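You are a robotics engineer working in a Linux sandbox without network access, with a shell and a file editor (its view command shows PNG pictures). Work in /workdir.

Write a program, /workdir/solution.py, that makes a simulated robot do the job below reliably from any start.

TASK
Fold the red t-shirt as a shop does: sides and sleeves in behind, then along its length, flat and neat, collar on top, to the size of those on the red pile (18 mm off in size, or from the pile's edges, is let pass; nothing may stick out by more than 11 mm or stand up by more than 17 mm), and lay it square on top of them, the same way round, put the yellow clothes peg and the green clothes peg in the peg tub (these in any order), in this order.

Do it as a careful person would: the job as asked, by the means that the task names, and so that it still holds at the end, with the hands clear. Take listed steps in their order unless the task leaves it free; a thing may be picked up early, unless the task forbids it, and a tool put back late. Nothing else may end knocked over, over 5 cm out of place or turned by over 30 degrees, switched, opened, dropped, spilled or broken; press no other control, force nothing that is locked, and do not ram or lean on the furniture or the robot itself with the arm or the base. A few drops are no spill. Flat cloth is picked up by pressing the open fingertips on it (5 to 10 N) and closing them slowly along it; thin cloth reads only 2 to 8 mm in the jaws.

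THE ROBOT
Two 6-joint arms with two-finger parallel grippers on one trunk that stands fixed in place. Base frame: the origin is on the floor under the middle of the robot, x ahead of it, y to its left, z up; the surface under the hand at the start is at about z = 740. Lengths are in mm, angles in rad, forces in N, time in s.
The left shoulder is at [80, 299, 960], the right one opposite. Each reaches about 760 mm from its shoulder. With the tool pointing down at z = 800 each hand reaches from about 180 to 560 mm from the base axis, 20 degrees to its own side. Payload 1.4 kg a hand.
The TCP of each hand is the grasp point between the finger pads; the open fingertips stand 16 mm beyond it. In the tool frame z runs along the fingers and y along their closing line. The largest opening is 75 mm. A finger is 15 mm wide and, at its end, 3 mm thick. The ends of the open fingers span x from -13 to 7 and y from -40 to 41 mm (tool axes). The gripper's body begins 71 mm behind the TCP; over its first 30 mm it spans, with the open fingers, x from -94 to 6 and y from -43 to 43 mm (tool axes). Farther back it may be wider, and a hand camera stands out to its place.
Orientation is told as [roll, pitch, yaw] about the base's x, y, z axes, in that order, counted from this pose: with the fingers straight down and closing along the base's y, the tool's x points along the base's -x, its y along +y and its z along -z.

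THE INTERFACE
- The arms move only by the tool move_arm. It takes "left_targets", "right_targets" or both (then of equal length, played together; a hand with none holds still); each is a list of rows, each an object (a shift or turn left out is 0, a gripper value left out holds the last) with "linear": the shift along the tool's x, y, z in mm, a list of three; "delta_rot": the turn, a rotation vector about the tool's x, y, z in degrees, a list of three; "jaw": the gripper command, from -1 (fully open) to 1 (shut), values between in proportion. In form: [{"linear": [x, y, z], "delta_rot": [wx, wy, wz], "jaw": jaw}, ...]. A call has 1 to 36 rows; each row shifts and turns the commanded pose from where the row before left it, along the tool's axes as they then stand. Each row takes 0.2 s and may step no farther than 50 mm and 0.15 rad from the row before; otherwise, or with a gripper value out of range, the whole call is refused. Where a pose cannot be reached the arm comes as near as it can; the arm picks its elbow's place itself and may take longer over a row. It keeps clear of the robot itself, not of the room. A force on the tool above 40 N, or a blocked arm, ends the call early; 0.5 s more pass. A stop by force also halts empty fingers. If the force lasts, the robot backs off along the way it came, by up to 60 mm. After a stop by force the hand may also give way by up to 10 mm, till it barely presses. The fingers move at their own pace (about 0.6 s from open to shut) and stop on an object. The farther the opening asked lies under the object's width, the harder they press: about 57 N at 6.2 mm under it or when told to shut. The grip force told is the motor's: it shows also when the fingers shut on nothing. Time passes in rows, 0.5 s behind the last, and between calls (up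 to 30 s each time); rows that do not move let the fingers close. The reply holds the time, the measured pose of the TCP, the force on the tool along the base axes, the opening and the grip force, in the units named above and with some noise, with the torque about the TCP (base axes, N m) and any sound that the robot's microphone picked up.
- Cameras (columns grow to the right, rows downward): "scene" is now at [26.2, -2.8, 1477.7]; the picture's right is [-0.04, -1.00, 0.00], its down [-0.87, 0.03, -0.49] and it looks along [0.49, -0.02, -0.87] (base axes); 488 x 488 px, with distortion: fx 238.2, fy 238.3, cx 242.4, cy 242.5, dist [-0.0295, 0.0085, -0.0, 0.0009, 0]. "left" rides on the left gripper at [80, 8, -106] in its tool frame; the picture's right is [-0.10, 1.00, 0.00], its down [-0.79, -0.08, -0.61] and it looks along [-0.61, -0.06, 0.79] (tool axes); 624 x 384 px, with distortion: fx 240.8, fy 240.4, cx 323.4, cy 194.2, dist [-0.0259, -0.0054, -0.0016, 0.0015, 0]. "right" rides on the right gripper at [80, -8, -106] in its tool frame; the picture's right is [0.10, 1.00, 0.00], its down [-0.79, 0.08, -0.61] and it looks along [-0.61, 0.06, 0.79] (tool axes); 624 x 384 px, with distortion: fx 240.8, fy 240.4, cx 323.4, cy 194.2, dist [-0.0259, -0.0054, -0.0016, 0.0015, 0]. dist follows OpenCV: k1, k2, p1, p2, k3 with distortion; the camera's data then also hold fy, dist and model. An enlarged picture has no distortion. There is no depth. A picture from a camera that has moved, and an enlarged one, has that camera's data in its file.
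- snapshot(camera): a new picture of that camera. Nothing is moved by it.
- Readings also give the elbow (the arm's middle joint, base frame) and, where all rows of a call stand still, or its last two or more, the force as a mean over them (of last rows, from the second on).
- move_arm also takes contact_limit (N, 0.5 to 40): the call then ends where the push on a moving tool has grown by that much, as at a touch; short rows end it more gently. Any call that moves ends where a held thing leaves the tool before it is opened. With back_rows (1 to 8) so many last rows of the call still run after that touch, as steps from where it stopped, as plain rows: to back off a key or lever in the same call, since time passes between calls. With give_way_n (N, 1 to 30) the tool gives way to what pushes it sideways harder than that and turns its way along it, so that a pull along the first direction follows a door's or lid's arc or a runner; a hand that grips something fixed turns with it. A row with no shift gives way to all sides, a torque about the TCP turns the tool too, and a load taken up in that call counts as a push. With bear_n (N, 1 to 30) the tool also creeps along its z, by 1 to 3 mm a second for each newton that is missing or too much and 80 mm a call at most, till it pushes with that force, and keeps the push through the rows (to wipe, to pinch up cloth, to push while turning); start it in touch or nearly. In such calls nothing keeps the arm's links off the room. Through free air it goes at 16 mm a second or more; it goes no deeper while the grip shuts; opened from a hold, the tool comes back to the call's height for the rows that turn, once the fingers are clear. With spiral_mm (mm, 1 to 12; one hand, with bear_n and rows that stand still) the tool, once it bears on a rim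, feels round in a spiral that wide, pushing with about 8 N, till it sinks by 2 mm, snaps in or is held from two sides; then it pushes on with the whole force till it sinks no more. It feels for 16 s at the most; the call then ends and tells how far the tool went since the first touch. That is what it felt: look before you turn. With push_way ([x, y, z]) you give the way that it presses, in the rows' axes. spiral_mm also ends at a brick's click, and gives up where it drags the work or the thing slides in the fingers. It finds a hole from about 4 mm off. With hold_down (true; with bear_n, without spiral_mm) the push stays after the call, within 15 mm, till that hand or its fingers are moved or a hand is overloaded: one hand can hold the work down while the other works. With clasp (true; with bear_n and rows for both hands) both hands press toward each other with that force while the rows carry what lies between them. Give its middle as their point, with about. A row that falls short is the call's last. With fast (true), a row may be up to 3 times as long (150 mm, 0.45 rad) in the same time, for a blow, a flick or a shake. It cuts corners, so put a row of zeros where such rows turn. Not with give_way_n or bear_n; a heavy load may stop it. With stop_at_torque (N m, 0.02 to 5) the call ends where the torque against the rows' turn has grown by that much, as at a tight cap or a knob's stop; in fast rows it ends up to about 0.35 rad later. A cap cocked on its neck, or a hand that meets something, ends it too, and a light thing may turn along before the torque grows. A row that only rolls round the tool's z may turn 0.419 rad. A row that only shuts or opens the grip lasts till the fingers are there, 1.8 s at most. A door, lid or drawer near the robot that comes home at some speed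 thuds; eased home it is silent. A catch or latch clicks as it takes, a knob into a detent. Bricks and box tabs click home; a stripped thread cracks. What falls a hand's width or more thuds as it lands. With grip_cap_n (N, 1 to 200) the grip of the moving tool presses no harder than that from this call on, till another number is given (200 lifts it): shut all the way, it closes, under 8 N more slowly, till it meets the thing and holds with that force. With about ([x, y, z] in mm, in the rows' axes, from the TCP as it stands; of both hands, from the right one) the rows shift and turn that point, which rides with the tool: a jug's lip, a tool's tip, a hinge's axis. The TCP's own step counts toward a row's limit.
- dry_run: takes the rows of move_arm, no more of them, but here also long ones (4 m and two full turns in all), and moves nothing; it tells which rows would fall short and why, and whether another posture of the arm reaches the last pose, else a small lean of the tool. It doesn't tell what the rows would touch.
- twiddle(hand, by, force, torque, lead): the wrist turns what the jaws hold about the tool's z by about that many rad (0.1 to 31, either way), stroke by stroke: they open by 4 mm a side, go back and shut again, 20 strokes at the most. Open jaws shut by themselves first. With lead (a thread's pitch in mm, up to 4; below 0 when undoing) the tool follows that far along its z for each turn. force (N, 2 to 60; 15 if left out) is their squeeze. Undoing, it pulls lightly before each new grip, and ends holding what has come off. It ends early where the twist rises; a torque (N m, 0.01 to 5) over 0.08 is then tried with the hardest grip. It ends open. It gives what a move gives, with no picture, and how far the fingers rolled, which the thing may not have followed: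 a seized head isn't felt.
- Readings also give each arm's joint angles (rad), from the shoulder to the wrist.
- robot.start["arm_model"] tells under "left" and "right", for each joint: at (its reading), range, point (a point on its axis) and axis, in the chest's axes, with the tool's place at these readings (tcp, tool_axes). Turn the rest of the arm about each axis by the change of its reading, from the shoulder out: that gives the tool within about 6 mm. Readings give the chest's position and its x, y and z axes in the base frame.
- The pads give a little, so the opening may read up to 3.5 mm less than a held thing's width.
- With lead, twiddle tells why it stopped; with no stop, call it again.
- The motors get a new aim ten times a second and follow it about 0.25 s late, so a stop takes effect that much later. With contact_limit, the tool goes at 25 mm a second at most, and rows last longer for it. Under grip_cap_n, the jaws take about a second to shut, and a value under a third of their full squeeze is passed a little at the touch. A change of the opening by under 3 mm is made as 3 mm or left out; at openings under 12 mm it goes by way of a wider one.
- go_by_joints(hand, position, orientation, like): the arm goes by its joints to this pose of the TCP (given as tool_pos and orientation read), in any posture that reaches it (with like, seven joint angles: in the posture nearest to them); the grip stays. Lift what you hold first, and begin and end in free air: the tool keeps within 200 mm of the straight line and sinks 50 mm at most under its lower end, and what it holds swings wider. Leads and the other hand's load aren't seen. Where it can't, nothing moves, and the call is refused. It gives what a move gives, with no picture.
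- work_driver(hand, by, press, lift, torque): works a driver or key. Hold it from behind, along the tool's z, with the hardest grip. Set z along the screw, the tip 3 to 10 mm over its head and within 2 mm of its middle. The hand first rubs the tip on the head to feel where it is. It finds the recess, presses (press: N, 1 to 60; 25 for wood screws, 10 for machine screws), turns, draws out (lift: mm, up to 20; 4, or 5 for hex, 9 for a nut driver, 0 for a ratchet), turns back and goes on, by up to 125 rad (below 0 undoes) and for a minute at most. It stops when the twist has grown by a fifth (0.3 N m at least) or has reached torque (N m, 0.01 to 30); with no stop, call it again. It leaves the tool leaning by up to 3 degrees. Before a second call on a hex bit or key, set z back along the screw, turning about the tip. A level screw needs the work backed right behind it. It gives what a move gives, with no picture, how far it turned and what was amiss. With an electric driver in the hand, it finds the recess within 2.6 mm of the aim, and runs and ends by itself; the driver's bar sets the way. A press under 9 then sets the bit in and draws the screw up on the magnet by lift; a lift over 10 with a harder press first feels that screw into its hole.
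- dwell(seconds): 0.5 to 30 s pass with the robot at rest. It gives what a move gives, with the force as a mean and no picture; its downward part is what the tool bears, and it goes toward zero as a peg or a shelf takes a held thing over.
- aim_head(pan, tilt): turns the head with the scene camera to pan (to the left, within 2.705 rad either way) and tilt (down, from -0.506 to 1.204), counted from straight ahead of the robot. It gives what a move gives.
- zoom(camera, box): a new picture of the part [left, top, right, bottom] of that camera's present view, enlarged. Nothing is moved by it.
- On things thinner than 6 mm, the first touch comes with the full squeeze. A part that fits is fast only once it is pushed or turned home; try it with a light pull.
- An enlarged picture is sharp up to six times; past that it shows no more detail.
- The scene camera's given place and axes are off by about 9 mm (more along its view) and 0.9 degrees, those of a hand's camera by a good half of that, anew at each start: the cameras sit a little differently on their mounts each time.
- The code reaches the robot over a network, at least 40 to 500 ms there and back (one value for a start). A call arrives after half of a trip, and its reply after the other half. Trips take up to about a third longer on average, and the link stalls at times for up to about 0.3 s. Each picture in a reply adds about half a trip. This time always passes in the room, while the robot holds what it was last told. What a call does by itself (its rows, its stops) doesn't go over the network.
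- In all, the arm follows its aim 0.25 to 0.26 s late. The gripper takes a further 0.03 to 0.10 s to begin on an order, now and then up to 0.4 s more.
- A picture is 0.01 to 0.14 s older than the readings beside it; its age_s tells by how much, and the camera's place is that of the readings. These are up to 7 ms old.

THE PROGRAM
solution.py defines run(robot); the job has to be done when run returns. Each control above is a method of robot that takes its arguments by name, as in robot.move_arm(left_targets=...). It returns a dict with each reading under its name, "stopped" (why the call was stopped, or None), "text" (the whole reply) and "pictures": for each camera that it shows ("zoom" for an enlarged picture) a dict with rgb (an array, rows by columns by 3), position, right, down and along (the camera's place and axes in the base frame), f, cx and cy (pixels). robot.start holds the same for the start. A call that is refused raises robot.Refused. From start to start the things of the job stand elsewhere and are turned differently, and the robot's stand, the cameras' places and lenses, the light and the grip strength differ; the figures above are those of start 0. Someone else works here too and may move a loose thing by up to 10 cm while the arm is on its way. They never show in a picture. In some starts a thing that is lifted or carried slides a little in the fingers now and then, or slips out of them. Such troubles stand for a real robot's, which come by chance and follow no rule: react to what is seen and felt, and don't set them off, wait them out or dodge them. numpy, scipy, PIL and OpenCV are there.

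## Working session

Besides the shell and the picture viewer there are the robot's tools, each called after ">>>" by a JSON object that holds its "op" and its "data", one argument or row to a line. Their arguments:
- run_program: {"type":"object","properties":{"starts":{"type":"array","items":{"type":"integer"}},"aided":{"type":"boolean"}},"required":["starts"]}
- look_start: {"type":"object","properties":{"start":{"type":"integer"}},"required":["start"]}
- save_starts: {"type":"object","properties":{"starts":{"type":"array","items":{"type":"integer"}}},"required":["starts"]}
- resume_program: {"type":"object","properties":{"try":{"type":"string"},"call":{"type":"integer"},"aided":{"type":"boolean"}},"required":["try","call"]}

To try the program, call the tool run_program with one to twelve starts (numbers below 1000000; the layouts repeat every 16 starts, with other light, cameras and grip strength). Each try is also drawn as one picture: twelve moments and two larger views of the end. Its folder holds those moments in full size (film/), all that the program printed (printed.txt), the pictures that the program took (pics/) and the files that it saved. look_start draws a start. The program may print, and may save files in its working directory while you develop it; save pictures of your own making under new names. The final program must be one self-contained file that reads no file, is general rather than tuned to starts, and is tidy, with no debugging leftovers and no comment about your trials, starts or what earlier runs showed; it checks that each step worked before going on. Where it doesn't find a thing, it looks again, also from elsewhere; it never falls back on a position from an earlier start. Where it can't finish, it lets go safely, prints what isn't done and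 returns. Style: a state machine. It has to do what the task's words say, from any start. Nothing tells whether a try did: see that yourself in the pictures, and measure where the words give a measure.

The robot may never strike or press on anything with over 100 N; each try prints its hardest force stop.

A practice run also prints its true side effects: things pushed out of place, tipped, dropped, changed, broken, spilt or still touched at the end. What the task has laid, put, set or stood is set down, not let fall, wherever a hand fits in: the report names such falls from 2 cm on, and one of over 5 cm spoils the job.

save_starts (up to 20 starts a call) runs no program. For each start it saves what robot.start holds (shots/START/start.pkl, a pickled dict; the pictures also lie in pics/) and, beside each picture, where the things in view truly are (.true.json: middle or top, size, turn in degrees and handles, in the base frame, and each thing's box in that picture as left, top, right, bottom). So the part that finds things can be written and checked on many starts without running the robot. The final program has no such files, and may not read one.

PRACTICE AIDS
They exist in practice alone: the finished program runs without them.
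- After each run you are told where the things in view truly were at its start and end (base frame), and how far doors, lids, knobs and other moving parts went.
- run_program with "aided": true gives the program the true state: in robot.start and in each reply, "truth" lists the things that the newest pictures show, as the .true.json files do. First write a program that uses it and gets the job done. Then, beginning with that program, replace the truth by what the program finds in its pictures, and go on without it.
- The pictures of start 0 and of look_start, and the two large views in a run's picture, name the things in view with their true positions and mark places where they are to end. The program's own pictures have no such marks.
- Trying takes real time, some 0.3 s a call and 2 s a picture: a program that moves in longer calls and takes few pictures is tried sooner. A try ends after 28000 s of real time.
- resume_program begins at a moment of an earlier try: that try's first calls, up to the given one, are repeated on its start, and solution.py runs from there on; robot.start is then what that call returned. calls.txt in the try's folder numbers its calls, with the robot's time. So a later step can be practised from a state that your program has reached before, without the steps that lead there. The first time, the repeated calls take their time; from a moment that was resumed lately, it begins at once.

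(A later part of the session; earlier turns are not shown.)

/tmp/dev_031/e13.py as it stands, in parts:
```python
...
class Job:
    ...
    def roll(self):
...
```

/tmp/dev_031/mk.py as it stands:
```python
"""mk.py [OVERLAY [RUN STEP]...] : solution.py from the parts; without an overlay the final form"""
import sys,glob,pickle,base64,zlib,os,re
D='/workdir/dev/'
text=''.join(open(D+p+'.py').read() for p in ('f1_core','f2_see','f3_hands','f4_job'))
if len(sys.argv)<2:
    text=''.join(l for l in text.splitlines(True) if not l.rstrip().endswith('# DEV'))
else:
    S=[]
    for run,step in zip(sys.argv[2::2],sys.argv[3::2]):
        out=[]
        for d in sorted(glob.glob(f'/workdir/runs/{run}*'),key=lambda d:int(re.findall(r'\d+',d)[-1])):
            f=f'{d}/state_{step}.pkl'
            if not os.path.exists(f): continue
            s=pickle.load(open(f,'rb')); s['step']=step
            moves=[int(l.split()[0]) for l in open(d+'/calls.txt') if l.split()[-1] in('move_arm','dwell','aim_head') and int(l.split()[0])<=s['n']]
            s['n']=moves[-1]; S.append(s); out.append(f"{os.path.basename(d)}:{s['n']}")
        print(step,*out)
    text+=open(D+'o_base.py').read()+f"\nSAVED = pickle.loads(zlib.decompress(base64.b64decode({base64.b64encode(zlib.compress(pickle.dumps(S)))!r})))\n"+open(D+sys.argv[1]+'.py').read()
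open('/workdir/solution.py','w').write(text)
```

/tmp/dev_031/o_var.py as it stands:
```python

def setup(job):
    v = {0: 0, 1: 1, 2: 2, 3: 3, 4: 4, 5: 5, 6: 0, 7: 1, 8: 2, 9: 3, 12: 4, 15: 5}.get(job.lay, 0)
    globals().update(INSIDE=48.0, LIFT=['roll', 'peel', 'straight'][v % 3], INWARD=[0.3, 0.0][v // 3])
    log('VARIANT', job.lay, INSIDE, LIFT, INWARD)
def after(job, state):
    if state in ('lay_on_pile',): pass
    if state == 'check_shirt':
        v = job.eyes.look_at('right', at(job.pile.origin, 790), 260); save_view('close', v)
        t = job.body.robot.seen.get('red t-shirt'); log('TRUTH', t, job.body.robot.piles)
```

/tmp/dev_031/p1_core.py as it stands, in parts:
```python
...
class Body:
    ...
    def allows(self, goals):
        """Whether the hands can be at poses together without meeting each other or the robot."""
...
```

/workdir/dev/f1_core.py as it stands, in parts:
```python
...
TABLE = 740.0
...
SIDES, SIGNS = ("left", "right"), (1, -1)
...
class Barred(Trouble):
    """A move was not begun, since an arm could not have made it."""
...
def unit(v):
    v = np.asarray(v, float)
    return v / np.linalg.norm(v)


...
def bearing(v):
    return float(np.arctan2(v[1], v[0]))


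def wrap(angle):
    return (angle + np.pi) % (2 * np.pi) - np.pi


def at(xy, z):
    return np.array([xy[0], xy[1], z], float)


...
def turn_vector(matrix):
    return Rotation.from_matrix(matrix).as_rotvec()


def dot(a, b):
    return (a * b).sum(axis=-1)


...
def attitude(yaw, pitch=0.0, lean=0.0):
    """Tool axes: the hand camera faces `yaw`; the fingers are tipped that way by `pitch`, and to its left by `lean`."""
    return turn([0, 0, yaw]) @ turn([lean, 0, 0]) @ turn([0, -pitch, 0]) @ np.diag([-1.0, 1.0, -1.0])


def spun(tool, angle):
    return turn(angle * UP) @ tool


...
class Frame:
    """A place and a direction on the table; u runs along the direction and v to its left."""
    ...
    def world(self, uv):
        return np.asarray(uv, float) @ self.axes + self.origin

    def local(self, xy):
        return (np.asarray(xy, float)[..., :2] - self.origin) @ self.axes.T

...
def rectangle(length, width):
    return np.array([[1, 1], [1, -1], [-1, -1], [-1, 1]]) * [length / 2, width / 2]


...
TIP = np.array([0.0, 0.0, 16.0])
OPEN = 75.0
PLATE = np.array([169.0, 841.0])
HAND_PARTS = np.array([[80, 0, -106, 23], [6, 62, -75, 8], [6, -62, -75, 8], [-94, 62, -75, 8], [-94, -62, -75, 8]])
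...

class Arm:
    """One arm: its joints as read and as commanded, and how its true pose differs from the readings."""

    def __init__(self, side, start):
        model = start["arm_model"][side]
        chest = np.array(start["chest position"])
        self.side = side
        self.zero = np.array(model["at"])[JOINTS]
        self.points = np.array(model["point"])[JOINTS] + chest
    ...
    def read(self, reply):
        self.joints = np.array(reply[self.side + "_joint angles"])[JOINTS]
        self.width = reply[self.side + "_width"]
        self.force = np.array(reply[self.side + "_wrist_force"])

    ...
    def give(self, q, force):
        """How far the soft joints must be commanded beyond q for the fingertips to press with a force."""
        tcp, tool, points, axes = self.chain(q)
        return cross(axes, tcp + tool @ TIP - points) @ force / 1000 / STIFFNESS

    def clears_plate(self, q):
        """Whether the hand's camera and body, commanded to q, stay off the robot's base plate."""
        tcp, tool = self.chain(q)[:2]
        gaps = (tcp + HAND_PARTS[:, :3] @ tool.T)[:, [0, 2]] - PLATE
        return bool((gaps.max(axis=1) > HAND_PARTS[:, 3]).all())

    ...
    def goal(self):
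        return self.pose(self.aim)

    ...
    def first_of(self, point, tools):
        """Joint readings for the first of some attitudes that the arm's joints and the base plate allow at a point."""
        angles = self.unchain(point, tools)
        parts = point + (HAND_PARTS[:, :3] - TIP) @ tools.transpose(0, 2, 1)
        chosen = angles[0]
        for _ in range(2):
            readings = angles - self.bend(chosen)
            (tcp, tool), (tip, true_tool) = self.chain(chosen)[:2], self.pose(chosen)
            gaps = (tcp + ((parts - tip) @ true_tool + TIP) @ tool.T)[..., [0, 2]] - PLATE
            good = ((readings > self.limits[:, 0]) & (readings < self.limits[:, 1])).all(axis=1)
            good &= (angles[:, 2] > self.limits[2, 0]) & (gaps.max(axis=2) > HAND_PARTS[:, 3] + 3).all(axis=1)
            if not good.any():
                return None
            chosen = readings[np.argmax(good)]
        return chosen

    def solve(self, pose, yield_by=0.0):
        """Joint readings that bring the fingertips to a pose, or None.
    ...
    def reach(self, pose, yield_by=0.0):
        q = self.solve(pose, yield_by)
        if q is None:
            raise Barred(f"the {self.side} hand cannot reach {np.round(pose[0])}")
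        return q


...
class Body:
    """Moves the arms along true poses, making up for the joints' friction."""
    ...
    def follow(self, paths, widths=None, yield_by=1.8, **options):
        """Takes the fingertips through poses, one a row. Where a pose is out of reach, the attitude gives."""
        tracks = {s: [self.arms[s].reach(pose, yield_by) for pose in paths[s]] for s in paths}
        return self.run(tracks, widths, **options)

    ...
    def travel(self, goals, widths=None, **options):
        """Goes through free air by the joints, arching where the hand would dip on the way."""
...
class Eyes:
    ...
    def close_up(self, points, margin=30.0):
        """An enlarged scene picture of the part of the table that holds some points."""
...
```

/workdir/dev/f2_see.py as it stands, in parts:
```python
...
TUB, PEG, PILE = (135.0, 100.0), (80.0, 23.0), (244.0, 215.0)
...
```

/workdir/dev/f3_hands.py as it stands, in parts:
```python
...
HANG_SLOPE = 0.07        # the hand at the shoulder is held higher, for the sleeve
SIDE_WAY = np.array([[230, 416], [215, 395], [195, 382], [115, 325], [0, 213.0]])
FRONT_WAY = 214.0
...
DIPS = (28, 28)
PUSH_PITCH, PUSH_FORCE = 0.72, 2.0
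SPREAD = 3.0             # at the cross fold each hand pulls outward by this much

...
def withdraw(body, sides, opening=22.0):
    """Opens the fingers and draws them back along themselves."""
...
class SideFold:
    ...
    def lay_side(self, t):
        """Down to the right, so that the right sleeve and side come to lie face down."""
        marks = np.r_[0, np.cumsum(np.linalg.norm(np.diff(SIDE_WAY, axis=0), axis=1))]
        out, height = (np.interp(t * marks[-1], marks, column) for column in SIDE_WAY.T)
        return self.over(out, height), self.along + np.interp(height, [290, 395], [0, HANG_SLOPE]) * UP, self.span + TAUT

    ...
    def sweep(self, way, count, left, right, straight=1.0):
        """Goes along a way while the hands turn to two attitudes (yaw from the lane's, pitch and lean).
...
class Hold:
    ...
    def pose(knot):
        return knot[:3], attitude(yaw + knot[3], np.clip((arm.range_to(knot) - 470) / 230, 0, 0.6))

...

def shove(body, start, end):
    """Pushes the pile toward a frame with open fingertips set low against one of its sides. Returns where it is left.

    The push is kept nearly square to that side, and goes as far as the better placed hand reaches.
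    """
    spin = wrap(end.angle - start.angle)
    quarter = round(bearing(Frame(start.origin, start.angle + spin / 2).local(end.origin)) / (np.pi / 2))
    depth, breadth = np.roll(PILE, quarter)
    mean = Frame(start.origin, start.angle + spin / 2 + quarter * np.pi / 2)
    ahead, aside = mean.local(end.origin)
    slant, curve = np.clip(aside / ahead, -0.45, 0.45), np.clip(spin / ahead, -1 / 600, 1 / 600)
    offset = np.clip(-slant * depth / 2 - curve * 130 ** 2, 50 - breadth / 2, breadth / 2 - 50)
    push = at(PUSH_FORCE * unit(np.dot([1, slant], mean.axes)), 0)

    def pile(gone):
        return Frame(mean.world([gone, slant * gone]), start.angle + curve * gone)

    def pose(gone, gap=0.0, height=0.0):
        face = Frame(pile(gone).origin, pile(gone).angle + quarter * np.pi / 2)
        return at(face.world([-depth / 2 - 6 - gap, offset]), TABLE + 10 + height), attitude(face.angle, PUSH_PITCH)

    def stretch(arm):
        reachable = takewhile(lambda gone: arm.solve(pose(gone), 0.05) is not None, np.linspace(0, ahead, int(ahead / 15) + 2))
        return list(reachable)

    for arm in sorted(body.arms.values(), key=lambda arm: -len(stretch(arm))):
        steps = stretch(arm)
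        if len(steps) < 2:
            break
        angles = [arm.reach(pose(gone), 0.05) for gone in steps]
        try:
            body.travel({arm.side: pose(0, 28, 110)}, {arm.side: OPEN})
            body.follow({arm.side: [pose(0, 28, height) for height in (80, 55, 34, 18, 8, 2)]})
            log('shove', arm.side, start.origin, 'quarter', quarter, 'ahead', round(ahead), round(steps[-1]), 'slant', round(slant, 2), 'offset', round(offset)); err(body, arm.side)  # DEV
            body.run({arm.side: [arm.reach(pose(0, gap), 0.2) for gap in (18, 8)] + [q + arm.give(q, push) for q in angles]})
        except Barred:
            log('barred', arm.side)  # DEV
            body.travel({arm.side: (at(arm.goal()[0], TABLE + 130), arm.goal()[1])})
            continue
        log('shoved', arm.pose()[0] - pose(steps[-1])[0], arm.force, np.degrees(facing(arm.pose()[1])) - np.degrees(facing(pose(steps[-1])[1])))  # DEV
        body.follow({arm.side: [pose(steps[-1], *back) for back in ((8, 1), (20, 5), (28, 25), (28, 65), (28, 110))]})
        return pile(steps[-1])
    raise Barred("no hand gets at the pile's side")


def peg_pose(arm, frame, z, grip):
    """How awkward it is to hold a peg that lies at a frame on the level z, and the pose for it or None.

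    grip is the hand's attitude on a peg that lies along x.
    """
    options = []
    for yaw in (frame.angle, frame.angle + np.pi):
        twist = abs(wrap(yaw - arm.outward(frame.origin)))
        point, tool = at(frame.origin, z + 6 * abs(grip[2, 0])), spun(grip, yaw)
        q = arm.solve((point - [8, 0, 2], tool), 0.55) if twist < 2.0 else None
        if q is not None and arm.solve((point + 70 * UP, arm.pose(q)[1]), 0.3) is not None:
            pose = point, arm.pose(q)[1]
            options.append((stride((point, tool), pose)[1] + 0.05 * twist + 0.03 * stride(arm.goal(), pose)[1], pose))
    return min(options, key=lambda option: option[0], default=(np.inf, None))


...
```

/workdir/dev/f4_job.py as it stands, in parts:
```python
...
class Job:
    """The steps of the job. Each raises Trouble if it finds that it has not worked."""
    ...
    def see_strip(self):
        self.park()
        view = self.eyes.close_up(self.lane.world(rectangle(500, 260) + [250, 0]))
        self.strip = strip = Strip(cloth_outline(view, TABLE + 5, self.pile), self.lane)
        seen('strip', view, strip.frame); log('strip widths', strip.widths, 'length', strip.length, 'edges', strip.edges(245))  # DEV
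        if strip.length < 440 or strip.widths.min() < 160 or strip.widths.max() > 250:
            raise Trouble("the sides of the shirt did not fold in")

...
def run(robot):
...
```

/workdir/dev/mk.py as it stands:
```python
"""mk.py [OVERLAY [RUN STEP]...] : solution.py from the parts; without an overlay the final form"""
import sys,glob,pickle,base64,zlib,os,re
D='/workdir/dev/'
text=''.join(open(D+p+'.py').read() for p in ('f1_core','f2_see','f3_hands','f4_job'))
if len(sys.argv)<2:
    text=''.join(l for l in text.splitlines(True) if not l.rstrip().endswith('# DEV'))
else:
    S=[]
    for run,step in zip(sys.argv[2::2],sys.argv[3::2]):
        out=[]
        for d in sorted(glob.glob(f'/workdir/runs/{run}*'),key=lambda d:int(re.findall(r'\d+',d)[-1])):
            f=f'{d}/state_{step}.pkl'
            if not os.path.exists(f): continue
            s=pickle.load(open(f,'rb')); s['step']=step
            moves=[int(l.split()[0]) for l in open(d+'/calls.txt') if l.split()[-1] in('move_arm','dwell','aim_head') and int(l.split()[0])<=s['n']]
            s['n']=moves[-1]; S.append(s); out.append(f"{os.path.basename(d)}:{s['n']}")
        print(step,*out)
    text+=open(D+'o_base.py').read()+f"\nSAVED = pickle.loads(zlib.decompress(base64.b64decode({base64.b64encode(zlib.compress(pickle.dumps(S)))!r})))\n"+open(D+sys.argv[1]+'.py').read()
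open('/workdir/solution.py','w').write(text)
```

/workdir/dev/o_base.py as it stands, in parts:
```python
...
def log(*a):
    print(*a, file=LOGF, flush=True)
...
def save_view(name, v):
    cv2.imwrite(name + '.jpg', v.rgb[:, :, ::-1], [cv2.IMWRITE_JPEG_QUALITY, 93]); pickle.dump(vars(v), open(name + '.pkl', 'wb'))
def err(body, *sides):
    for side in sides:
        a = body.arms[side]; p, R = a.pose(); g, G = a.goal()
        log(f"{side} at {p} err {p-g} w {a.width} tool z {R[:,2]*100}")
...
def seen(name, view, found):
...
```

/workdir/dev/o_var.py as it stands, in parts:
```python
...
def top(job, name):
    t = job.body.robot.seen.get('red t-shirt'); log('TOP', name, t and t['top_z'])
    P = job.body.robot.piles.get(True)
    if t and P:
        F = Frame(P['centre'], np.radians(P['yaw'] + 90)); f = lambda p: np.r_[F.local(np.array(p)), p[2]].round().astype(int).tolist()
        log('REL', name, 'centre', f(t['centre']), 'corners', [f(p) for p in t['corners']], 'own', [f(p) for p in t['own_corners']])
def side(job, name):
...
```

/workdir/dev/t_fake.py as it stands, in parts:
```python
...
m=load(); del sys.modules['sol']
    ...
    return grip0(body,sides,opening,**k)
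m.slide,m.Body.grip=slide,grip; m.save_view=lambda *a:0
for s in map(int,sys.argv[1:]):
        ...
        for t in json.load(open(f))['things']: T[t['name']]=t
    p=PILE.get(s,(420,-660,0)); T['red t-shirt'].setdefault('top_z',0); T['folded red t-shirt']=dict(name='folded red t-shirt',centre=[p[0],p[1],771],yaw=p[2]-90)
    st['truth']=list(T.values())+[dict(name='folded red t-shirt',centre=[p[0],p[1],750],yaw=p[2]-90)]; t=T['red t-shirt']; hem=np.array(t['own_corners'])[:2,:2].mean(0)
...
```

```bash
cd /workdir; cat > dev/o_lay.py <<'E'

ORDER = [4, 5, 6, 12, 13, 0, 3, 2, 8, 15, 1, 11, 9, 7, 10, 14]
WAYS = dict(A=[[230, 416], [215, 395], [195, 382], [115, 325], [0, 213.0]],
            B=[[240, 416], [236, 392], [130, 345], [0, 213.0]],
            C=[[265, 404], [260, 376], [120, 338], [0, 213.0]])
def setup(job):
    k = ORDER.index(job.lay) if job.lay in ORDER else 0
    job.ways = ('ABC' * 2)[k % 3:k % 3 + 3] + 'B'
    globals().update(DIPS=(28, 14))
    log('VARIANT', job.lay, job.ways)
def tru(job, name, pic=True):
    if pic: save_view(name, job.eyes.close_up(job.lane.world(rectangle(520, 420) + [270, 20]), 20))
    t = job.body.robot.seen.get('red t-shirt')
    if t:
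        f = lambda p: np.r_[job.lane.local(job.shirt0.world(job.true0.local(np.array(p)))), p[2] - TABLE].round().astype(int).tolist()
        log('TRU', name, 'own', [f(p) for p in t['own_corners']], 'neck', f(t['neck']), 'top', t['top_z'] - TABLE, 'hands', *[np.r_[job.lane.local(a.pose()[0]), a.pose()[0][2] - TABLE].round().astype(int).tolist() for a in job.body.arms.values()])
def fold_sides(job):
    fold = job.fold
    for i, w in enumerate(job.ways):
        globals()['SIDE_WAY'] = np.array(WAYS[w])
        try:
            fold.sweep((lambda t: fold.lay_side(1 - t)) if i else fold.hang, 10 if i else 15, (0, 0, -0.7), (0.3, 0.5, 0))
        except Barred:
            log('BARRED way', w)
            if i: continue
            globals()['SIDE_WAY'] = np.array(WAYS['B']); fold.sweep(fold.hang, 15, (0, 0, -0.7), (0.3, 0.5, 0))
        tru(job, f'up{i}{w}0', False); tru(job, f'up{i}{w}')
        fold.sweep(fold.lay_side, 10, (0, -0.1, -0.95), (0.15, 0.5, 0))
        tru(job, f'turn{i}{w}')
    fold.sweep(fold.lay_front, 13, (0, -0.4, -0.3), (0.3, 0.55, -0.2), straight=0)
    tru(job, 'front')
    withdraw(job.body, SIDES)
    job.see_strip()
Job.fold_sides = fold_sides
E
sed -n '/^def top/,$p' dev/o_var.py >> dev/o_lay.py
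python3 - <<'E'
p='/workdir/dev/t_fake.py'; t=open(p).read()
t=t.replace("m.slide,m.Body.grip=slide,grip;","shove0=m.shove\ndef shove(body,a,b):\n    W['pile']=shove0(body,a,b); return W['pile']\nm.shove=shove\nm.slide,m.Body.grip=slide,grip;")
t=t.replace("p=PILE.get(s,","p=PILE.get(s%16,")
open(p,'w').write(t)
E
python3 dev/mk.py o_lay; cd dev; timeout 550 python3 t_fake.py 0 1 2 3 4 5 6 7 8 9 10 11 12 13 14 79 2>&1 | tail -70; grep "^shove \|barred\|BARRED\|VARIANT" /tmp/f/log.txt
```

```text
0
t 204.39999999999765 undone []
1
t 199.19999999999794 undone []
2
t 219.7999999999969 undone []
3
t 216.99999999999704 undone []
4
t 208.39999999999745 undone []
5
return_pile: the pile is not back in its place
return_pile: the pile is not back in its place
t 216.39999999999716 undone ['pile']
6
   gap -3 left cam plate 5 8 take_peg:1535 move_peg:1545 put_pegs:1593
   gap 1 left cam plate 0 1 grip:421 take_peg:1536 move_peg:1545 put_pegs:1593
t 207.59999999999746 undone []
7
return_pile: the pile is not back in its place
return_pile: the pile is not back in its place
t 207.79999999999765 undone ['pile']
8
t 203.99999999999764 undone []
9
t 203.3999999999977 undone []
10
   gap 6 left cam plate 5 8 take_peg:1535 move_peg:1545 put_pegs:1593
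t 206.59999999999752 undone []
11
t 219.5999999999969 undone []
12
return_pile: the pile is not back in its place
return_pile: the pile is not back in its place
t 213.59999999999732 undone ['pile']
13
t 218.59999999999695 undone []
14
t 203.3999999999977 undone []
79
t 207.19999999999752 undone []
VARIANT 0 CABB
shove left [ 351.1 -321.3] quarter -1 ahead 204 73 slant 0.04 offset 1
shove right [ 355.3 -394.1] quarter -1 ahead 131 131 slant 0.05 offset 0
VARIANT 1 BCAB
shove left [ 351.1 -321.3] quarter -1 ahead 264 88 slant -0.04 offset 2
shove right [ 353.4 -409.2] quarter -1 ahead 176 176 slant -0.05 offset 3
VARIANT 2 BCAB
shove left [ 351.1 -321.3] quarter -1 ahead 361 87 slant 0.26 offset -26
shove right [ 376.  -407.4] quarter -1 ahead 274 274 slant 0.27 offset -27
VARIANT 3 ABCB
shove left [ 351.1 -321.3] quarter -1 ahead 327 89 slant 0.13 offset -12
shove right [ 365.2 -410.1] quarter -1 ahead 238 238 slant 0.13 offset -12
VARIANT 4 ABCB
shove left [ 352.3 -345.8] quarter -1 ahead 377 58 slant 0.04 offset 0
shove right [ 355.  -403.9] quarter -1 ahead 319 319 slant 0.05 offset -1
VARIANT 5 BCAB
shove left [ 352.4 -347.8] quarter -1 ahead 317 58 slant 0.45 offset -27
shove barred
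shove barred
VARIANT 6 CABB
shove left [ 351.1 -321.3] quarter -1 ahead 347 87 slant 0.21 offset -21
shove right [ 372.3 -407.5] quarter -1 ahead 260 260 slant 0.22 offset -22
VARIANT 7 BCAB
shove left [ 351.1 -321.3] quarter -1 ahead 266 74 slant 0.06 offset 10
shove barred
shove barred
VARIANT 8 CABB
shove left [ 351.  -319.9] quarter -1 ahead 100 86 slant 0.06 offset -4
shove right [ 359.6 -405.7] quarter -1 ahead 14 14 slant 0.06 offset -4
VARIANT 9 ABCB
shove left [ 351.1 -321.2] quarter -1 ahead 153 97 slant -0.07 offset -12
shove right [ 358.  -418.5] quarter -1 ahead 55 55 slant -0.12 offset -6
VARIANT 10 CABB
shove left [ 351.1 -321.3] quarter -1 ahead 323 88 slant -0.2 offset 10
shove right [ 348.1 -411.2] quarter -1 ahead 234 234 slant -0.23 offset 13
VARIANT 11 CABB
shove left [ 351.1 -321.3] quarter -1 ahead 340 89 slant 0.18 offset -17
shove right [ 369.1 -409.7] quarter -1 ahead 251 251 slant 0.18 offset -17
VARIANT 12 ABCB
shove left [ 355.3 -324.9] quarter -1 ahead 264 73 slant 0.45 offset -32
shove barred
shove barred
VARIANT 13 BCAB
shove left [ 351.1 -321.3] quarter -1 ahead 340 89 slant 0.18 offset -17
shove right [ 369.1 -409.7] quarter -1 ahead 251 251 slant 0.18 offset -17
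VARIANT 14 ABCB
shove left [ 351.1 -321.3] quarter -1 ahead 189 87 slant -0.02 offset -3
shove right [ 356.1 -408.4] quarter -1 ahead 102 102 slant -0.03 offset -1
VARIANT 15 ABCB
shove left [ 351.1 -322.1] quarter -1 ahead 170 85 slant 0.13 offset -16
shove right [ 367.1 -406.6] quarter -1 ahead 85 85 slant 0.12 offset -15
```

```bash
cd /workdir; python3 - <<'E'
p='dev/f3_hands.py'; t=open(p).read()
a=t.index('def shove('); b=t.index('def peg_pose(')
t=t[:a]+'''def shove(body, start, end):
    """Pushes the pile toward a frame with the right hand's open fingertips, set low against one of its sides.

    The push is kept nearly square to that side, and goes as far as the wrist allows. Returns where the pile is left.
    """
    arm, spin = body.arms["right"], wrap(end.angle - start.angle)
    quarter = round(bearing(Frame(start.origin, start.angle + spin / 2).local(end.origin)) / (np.pi / 2))
    depth, breadth = np.roll(PILE, quarter)
    mean = Frame(start.origin, start.angle + spin / 2 + quarter * np.pi / 2)
    ahead, aside = mean.local(end.origin)
    slant, curve = np.clip(aside / ahead, -0.45, 0.45), np.clip(spin / ahead, -1 / 600, 1 / 600)
    offset = np.clip(-slant * depth / 2 - curve * 130 ** 2, 50 - breadth / 2, breadth / 2 - 50)
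    push = at(PUSH_FORCE * unit(np.dot([1, slant], mean.axes)), 0)

    def pile(gone):
        return Frame(mean.world([gone, slant * gone]), start.angle + curve * gone)

    def pose(hand, gone, gap=0.0, height=0.0):
        face = Frame(pile(gone).origin, pile(gone).angle + quarter * np.pi / 2)
        return at(face.world([-depth / 2 - 6 - gap, offset]), TABLE + 10 + height), spun(hand, face.angle)

    def stretch(hand):
        marks = np.linspace(0, ahead, int(ahead / 15) + 2)
        return list(takewhile(lambda gone: arm.solve(pose(hand, gone), 0.05) is not None, marks))

    for hand in sorted(PUSHERS, key=lambda hand: -len(stretch(hand))):
        marks = stretch(hand)
        if len(marks) < 2:
            break
        angles = [arm.reach(pose(hand, gone), 0.05) for gone in marks]
        try:
            body.travel({"right": pose(hand, 0, 28, 125)}, {"right": OPEN})
            body.follow({"right": [pose(hand, 0, 28, height) for height in (90, 60, 36, 19, 8, 2)]})
            log('shove', hand[2, 0].round(1), start.origin, 'quarter', quarter, 'ahead', round(ahead), round(marks[-1]), 'slant', round(slant, 2), 'offset', round(offset)); err(body, "right")  # DEV
            body.run({"right": [arm.reach(pose(hand, 0, gap), 0.3) for gap in (18, 8)]
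                      + [q + arm.give(q, push) for q in angles]})
        except Barred:
            log('barred')  # DEV
            body.travel({"right": (at(arm.goal()[0], TABLE + 135), arm.goal()[1])})
            continue
        log('shoved', arm.pose()[0] - pose(hand, marks[-1])[0], arm.force, np.degrees(turn_vector(arm.pose()[1] @ pose(hand, marks[-1])[1].T)))  # DEV
        body.follow({"right": [pose(hand, marks[-1], *back) for back in ((8, 1), (20, 5), (28, 25), (28, 70), (28, 125))]})
        return pile(marks[-1])
    raise Barred("the hand cannot get at the pile's side")


'''+t[b:]
t=t.replace("PUSH_PITCH, PUSH_FORCE = 0.72, 2.0\n","PUSH_FORCE = 2.0\nPUSHERS = attitude(np.pi, -0.4), attitude(0, 0.72)   # for a push along x, with the fingers' flat or sloping edge\n")
open(p,'w').write(t)
E
python3 dev/mk.py o_lay; cd dev; timeout 550 python3 t_fake.py 0 1 2 3 4 5 6 7 8 9 10 11 12 13 14 79 2>&1 | grep -v "^t .*\[\]" | tr '\n' ' '; echo; grep "^shove \|barred\|BARRED\|VARIANT" /tmp/f/log.txt
```

```text
0 1 2 3 4 5 6    gap -3 left cam plate 5 8 take_peg:1537 move_peg:1547 put_pegs:1595    gap 1 left cam plate 0 1 grip:421 take_peg:1538 move_peg:1547 put_pegs:1595 7 8 9 10    gap 6 left cam plate 5 8 take_peg:1537 move_peg:1547 put_pegs:1595 11 12 return_pile: the pile is not back in its place return_pile: the pile is not back in its place t 219.199999999997 undone ['pile'] 13 14 79 
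VARIANT 0 CABB
shove 0.4 [ 351.1 -321.3] quarter -1 ahead 204 204 slant 0.04 offset 1
VARIANT 1 BCAB
shove 0.4 [ 351.1 -321.3] quarter -1 ahead 264 264 slant -0.04 offset 2
VARIANT 2 BCAB
shove 0.4 [ 351.1 -321.3] quarter -1 ahead 361 347 slant 0.26 offset -26
shove -0.7 [ 450.8 -665.7] quarter -1 ahead 14 14 slant 0.29 offset -29
VARIANT 3 ABCB
shove 0.4 [ 351.1 -321.3] quarter -1 ahead 327 327 slant 0.13 offset -12
VARIANT 4 ABCB
shove 0.4 [ 352.3 -345.8] quarter -1 ahead 377 305 slant 0.04 offset 0
shove -0.7 [ 366.6 -650.5] quarter -1 ahead 72 72 slant 0.07 offset -4
VARIANT 5 BCAB
shove 0.4 [ 352.4 -347.8] quarter -1 ahead 317 317 slant 0.45 offset -27
shove barred
VARIANT 6 CABB
shove 0.4 [ 351.1 -321.3] quarter -1 ahead 347 333 slant 0.21 offset -21
shove -0.7 [ 432.5 -651.6] quarter -1 ahead 14 14 slant 0.23 offset -23
VARIANT 7 BCAB
shove 0.4 [ 351.1 -321.3] quarter -1 ahead 266 266 slant 0.06 offset 10
VARIANT 8 CABB
shove 0.4 [ 351.  -319.9] quarter -1 ahead 100 100 slant 0.06 offset -4
VARIANT 9 ABCB
shove 0.4 [ 351.1 -321.2] quarter -1 ahead 153 153 slant -0.07 offset -12
VARIANT 10 CABB
shove 0.4 [ 351.1 -321.3] quarter -1 ahead 323 235 slant -0.2 offset 10
shove -0.7 [ 343.  -561.1] quarter -1 ahead 86 86 slant -0.29 offset 19
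VARIANT 11 CABB
shove 0.4 [ 351.1 -321.3] quarter -1 ahead 340 340 slant 0.18 offset -17
VARIANT 12 ABCB
shove 0.4 [ 355.3 -324.9] quarter -1 ahead 264 264 slant 0.45 offset -32
shove barred
shove barred
VARIANT 13 BCAB
shove 0.4 [ 351.1 -321.3] quarter -1 ahead 340 340 slant 0.18 offset -17
VARIANT 14 ABCB
shove 0.4 [ 351.1 -321.3] quarter -1 ahead 189 189 slant -0.02 offset -3
VARIANT 15 ABCB
shove 0.4 [ 351.1 -322.1] quarter -1 ahead 170 170 slant 0.13 offset -16
```

```bash
cd /workdir; python3 - <<'E'
p='dev/f1_core.py'; t=open(p).read()
t=t.replace("PLATE = np.array([169.0, 841.0])","PLATE = np.array([169.0, 495.0, 841.0])   # the front, half width and top of the robot's base plate")
t=t.replace("""        gaps = (tcp + HAND_PARTS[:, :3] @ tool.T)[:, [0, 2]] - PLATE
        return bool((gaps.max(axis=1) > HAND_PARTS[:, 3]).all())""","""        return bool((off_plate(tcp + HAND_PARTS[:, :3] @ tool.T) > HAND_PARTS[:, 3]).all())""")
t=t.replace("""            gaps = (tcp + ((parts - tip) @ true_tool + TIP) @ tool.T)[..., [0, 2]] - PLATE
""","""            gaps = off_plate(tcp + ((parts - tip) @ true_tool + TIP) @ tool.T)
""")
t=t.replace("(gaps.max(axis=2) > HAND_PARTS[:, 3] + 3)","(gaps > HAND_PARTS[:, 3] + 3)")
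t=t.replace('''class Arm:''','''def off_plate(points):
    return np.maximum(points - PLATE, (-points - PLATE) * [0, 1, 0] - [1e9, 0, 1e9]).max(axis=-1)


class Arm:''',1)
t=t.replace("    return np.maximum(points - PLATE, (-points - PLATE) * [0, 1, 0] - [1e9, 0, 1e9]).max(axis=-1)","    return np.maximum((points - PLATE).max(axis=-1), -points[..., 1] - PLATE[1])")
open(p,'w').write(t)
p='dev/f3_hands.py'; t=open(p).read()
t=t.replace("-0.45, 0.45)","-0.55, 0.55)")
open(p,'w').write(t)
E
grep -n "bulk\|BULK\|clearance" dev/f?_*.py; python3 dev/mk.py o_lay; cd dev; timeout 550 python3 t_fake.py 5 12 79 2>&1 | grep -v "^t .*\[\]" | tr '\n' ' '; echo; grep "^shove \|barred\|BARRED\|VARIANT" /tmp/f/log.txt; grep "TRU" /tmp/f/log.txt | tail -13 | sed 's/own.*hands//'; cd ..
```

```text
dev/f1_core.py:160:HAND_BULK = np.array([[-44, 0, -150, 43], [-44, 0, -120, 24], [0, 0, -110, 14], [40, 0, -108, 14], [80, 0, -106, 16],
dev/f1_core.py:255:    def bulk(self, q):
dev/f1_core.py:259:        return np.vstack([np.c_[links, np.full(len(links), 46)], np.c_[tcp + HAND_BULK[:, :3] @ tool.T, HAND_BULK[:, 3]]])
dev/f1_core.py:318:def clearance(balls, others):
5 12 79 
VARIANT 5 BCAB
shove 0.4 [ 352.4 -347.8] quarter -1 ahead 317 317 slant 0.48 offset -31
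VARIANT 12 ABCB
shove 0.4 [ 355.3 -324.9] quarter -1 ahead 264 264 slant 0.55 offset -43
shove -0.7 [ 479.1 -599.9] quarter 0 ahead 113 113 slant 0.13 offset -16
VARIANT 15 ABCB
shove 0.4 [ 351.1 -322.1] quarter -1 ahead 170 170 slant 0.13 offset -16
TRU up0A0  [7, 113, 400] [456, 113, 432]
TRU up0A  [7, 113, 400] [456, 113, 432]
TRU turn0A  [6, -117, 213] [457, -117, 213]
TRU up1B0  [7, 123, 400] [456, 123, 432]
TRU up1B  [7, 123, 400] [456, 123, 432]
TRU turn1B  [6, -117, 213] [457, -117, 213]
TRU up2C0  [7, 148, 388] [456, 148, 420]
TRU up2C  [7, 148, 388] [456, 148, 420]
TRU turn2C  [6, -117, 213] [457, -117, 213]
TRU up3B0  [7, 123, 400] [456, 123, 432]
TRU up3B  [7, 123, 400] [456, 123, 432]
TRU turn3B  [6, -117, 213] [457, -117, 213]
TRU front  [11, 97, 13] [452, 97, 13]
```

```bash
cd /workdir; ls; ls dev; wc -l dev/f*.py dev/o_*.py
```

```text
dev
pics
runs
shots
solution.py
start0
build.py
cal.py
cal2.pkl
cal2.py
cal3.py
cal4.py
clear.py
clear2.py
devlog.py
e1.py
e10.py
e11.py
e12.py
e13.py
e14.py
e15.py
e2.py
e3.py
e4.py
e5.py
e6.py
e7.py
e8.py
e9.py
f1_core.py
f2_see.py
f3_hands.py
f4_job.py
fake.py
kin.py
layouts.py
ld.py
lib0.py
lib1.py
m2.py
mk.py
mont.py
o_base.py
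o_cyc.py
o_dry.py
o_lay.py
o_plain.py
o_var.py
old
onpile.py
p1_core.py
p2_cloth.py
piles.py
rect.py
sides.py
strips.py
sumr.py
t_cal.py
t_fake.py
t_ik.py
t_pile.py
t_probe.py
t_reach.py
t_reg.py
t_see.py
t_sh.py
tmpl.py
tops.py
   706 dev/f1_core.py
   205 dev/f2_see.py
   310 dev/f3_hands.py
   437 dev/f4_job.py
    26 dev/fake.py
   107 dev/o_base.py
    68 dev/o_cyc.py
    41 dev/o_dry.py
    55 dev/o_lay.py
     1 dev/o_plain.py
    28 dev/o_var.py
  1984 total
```

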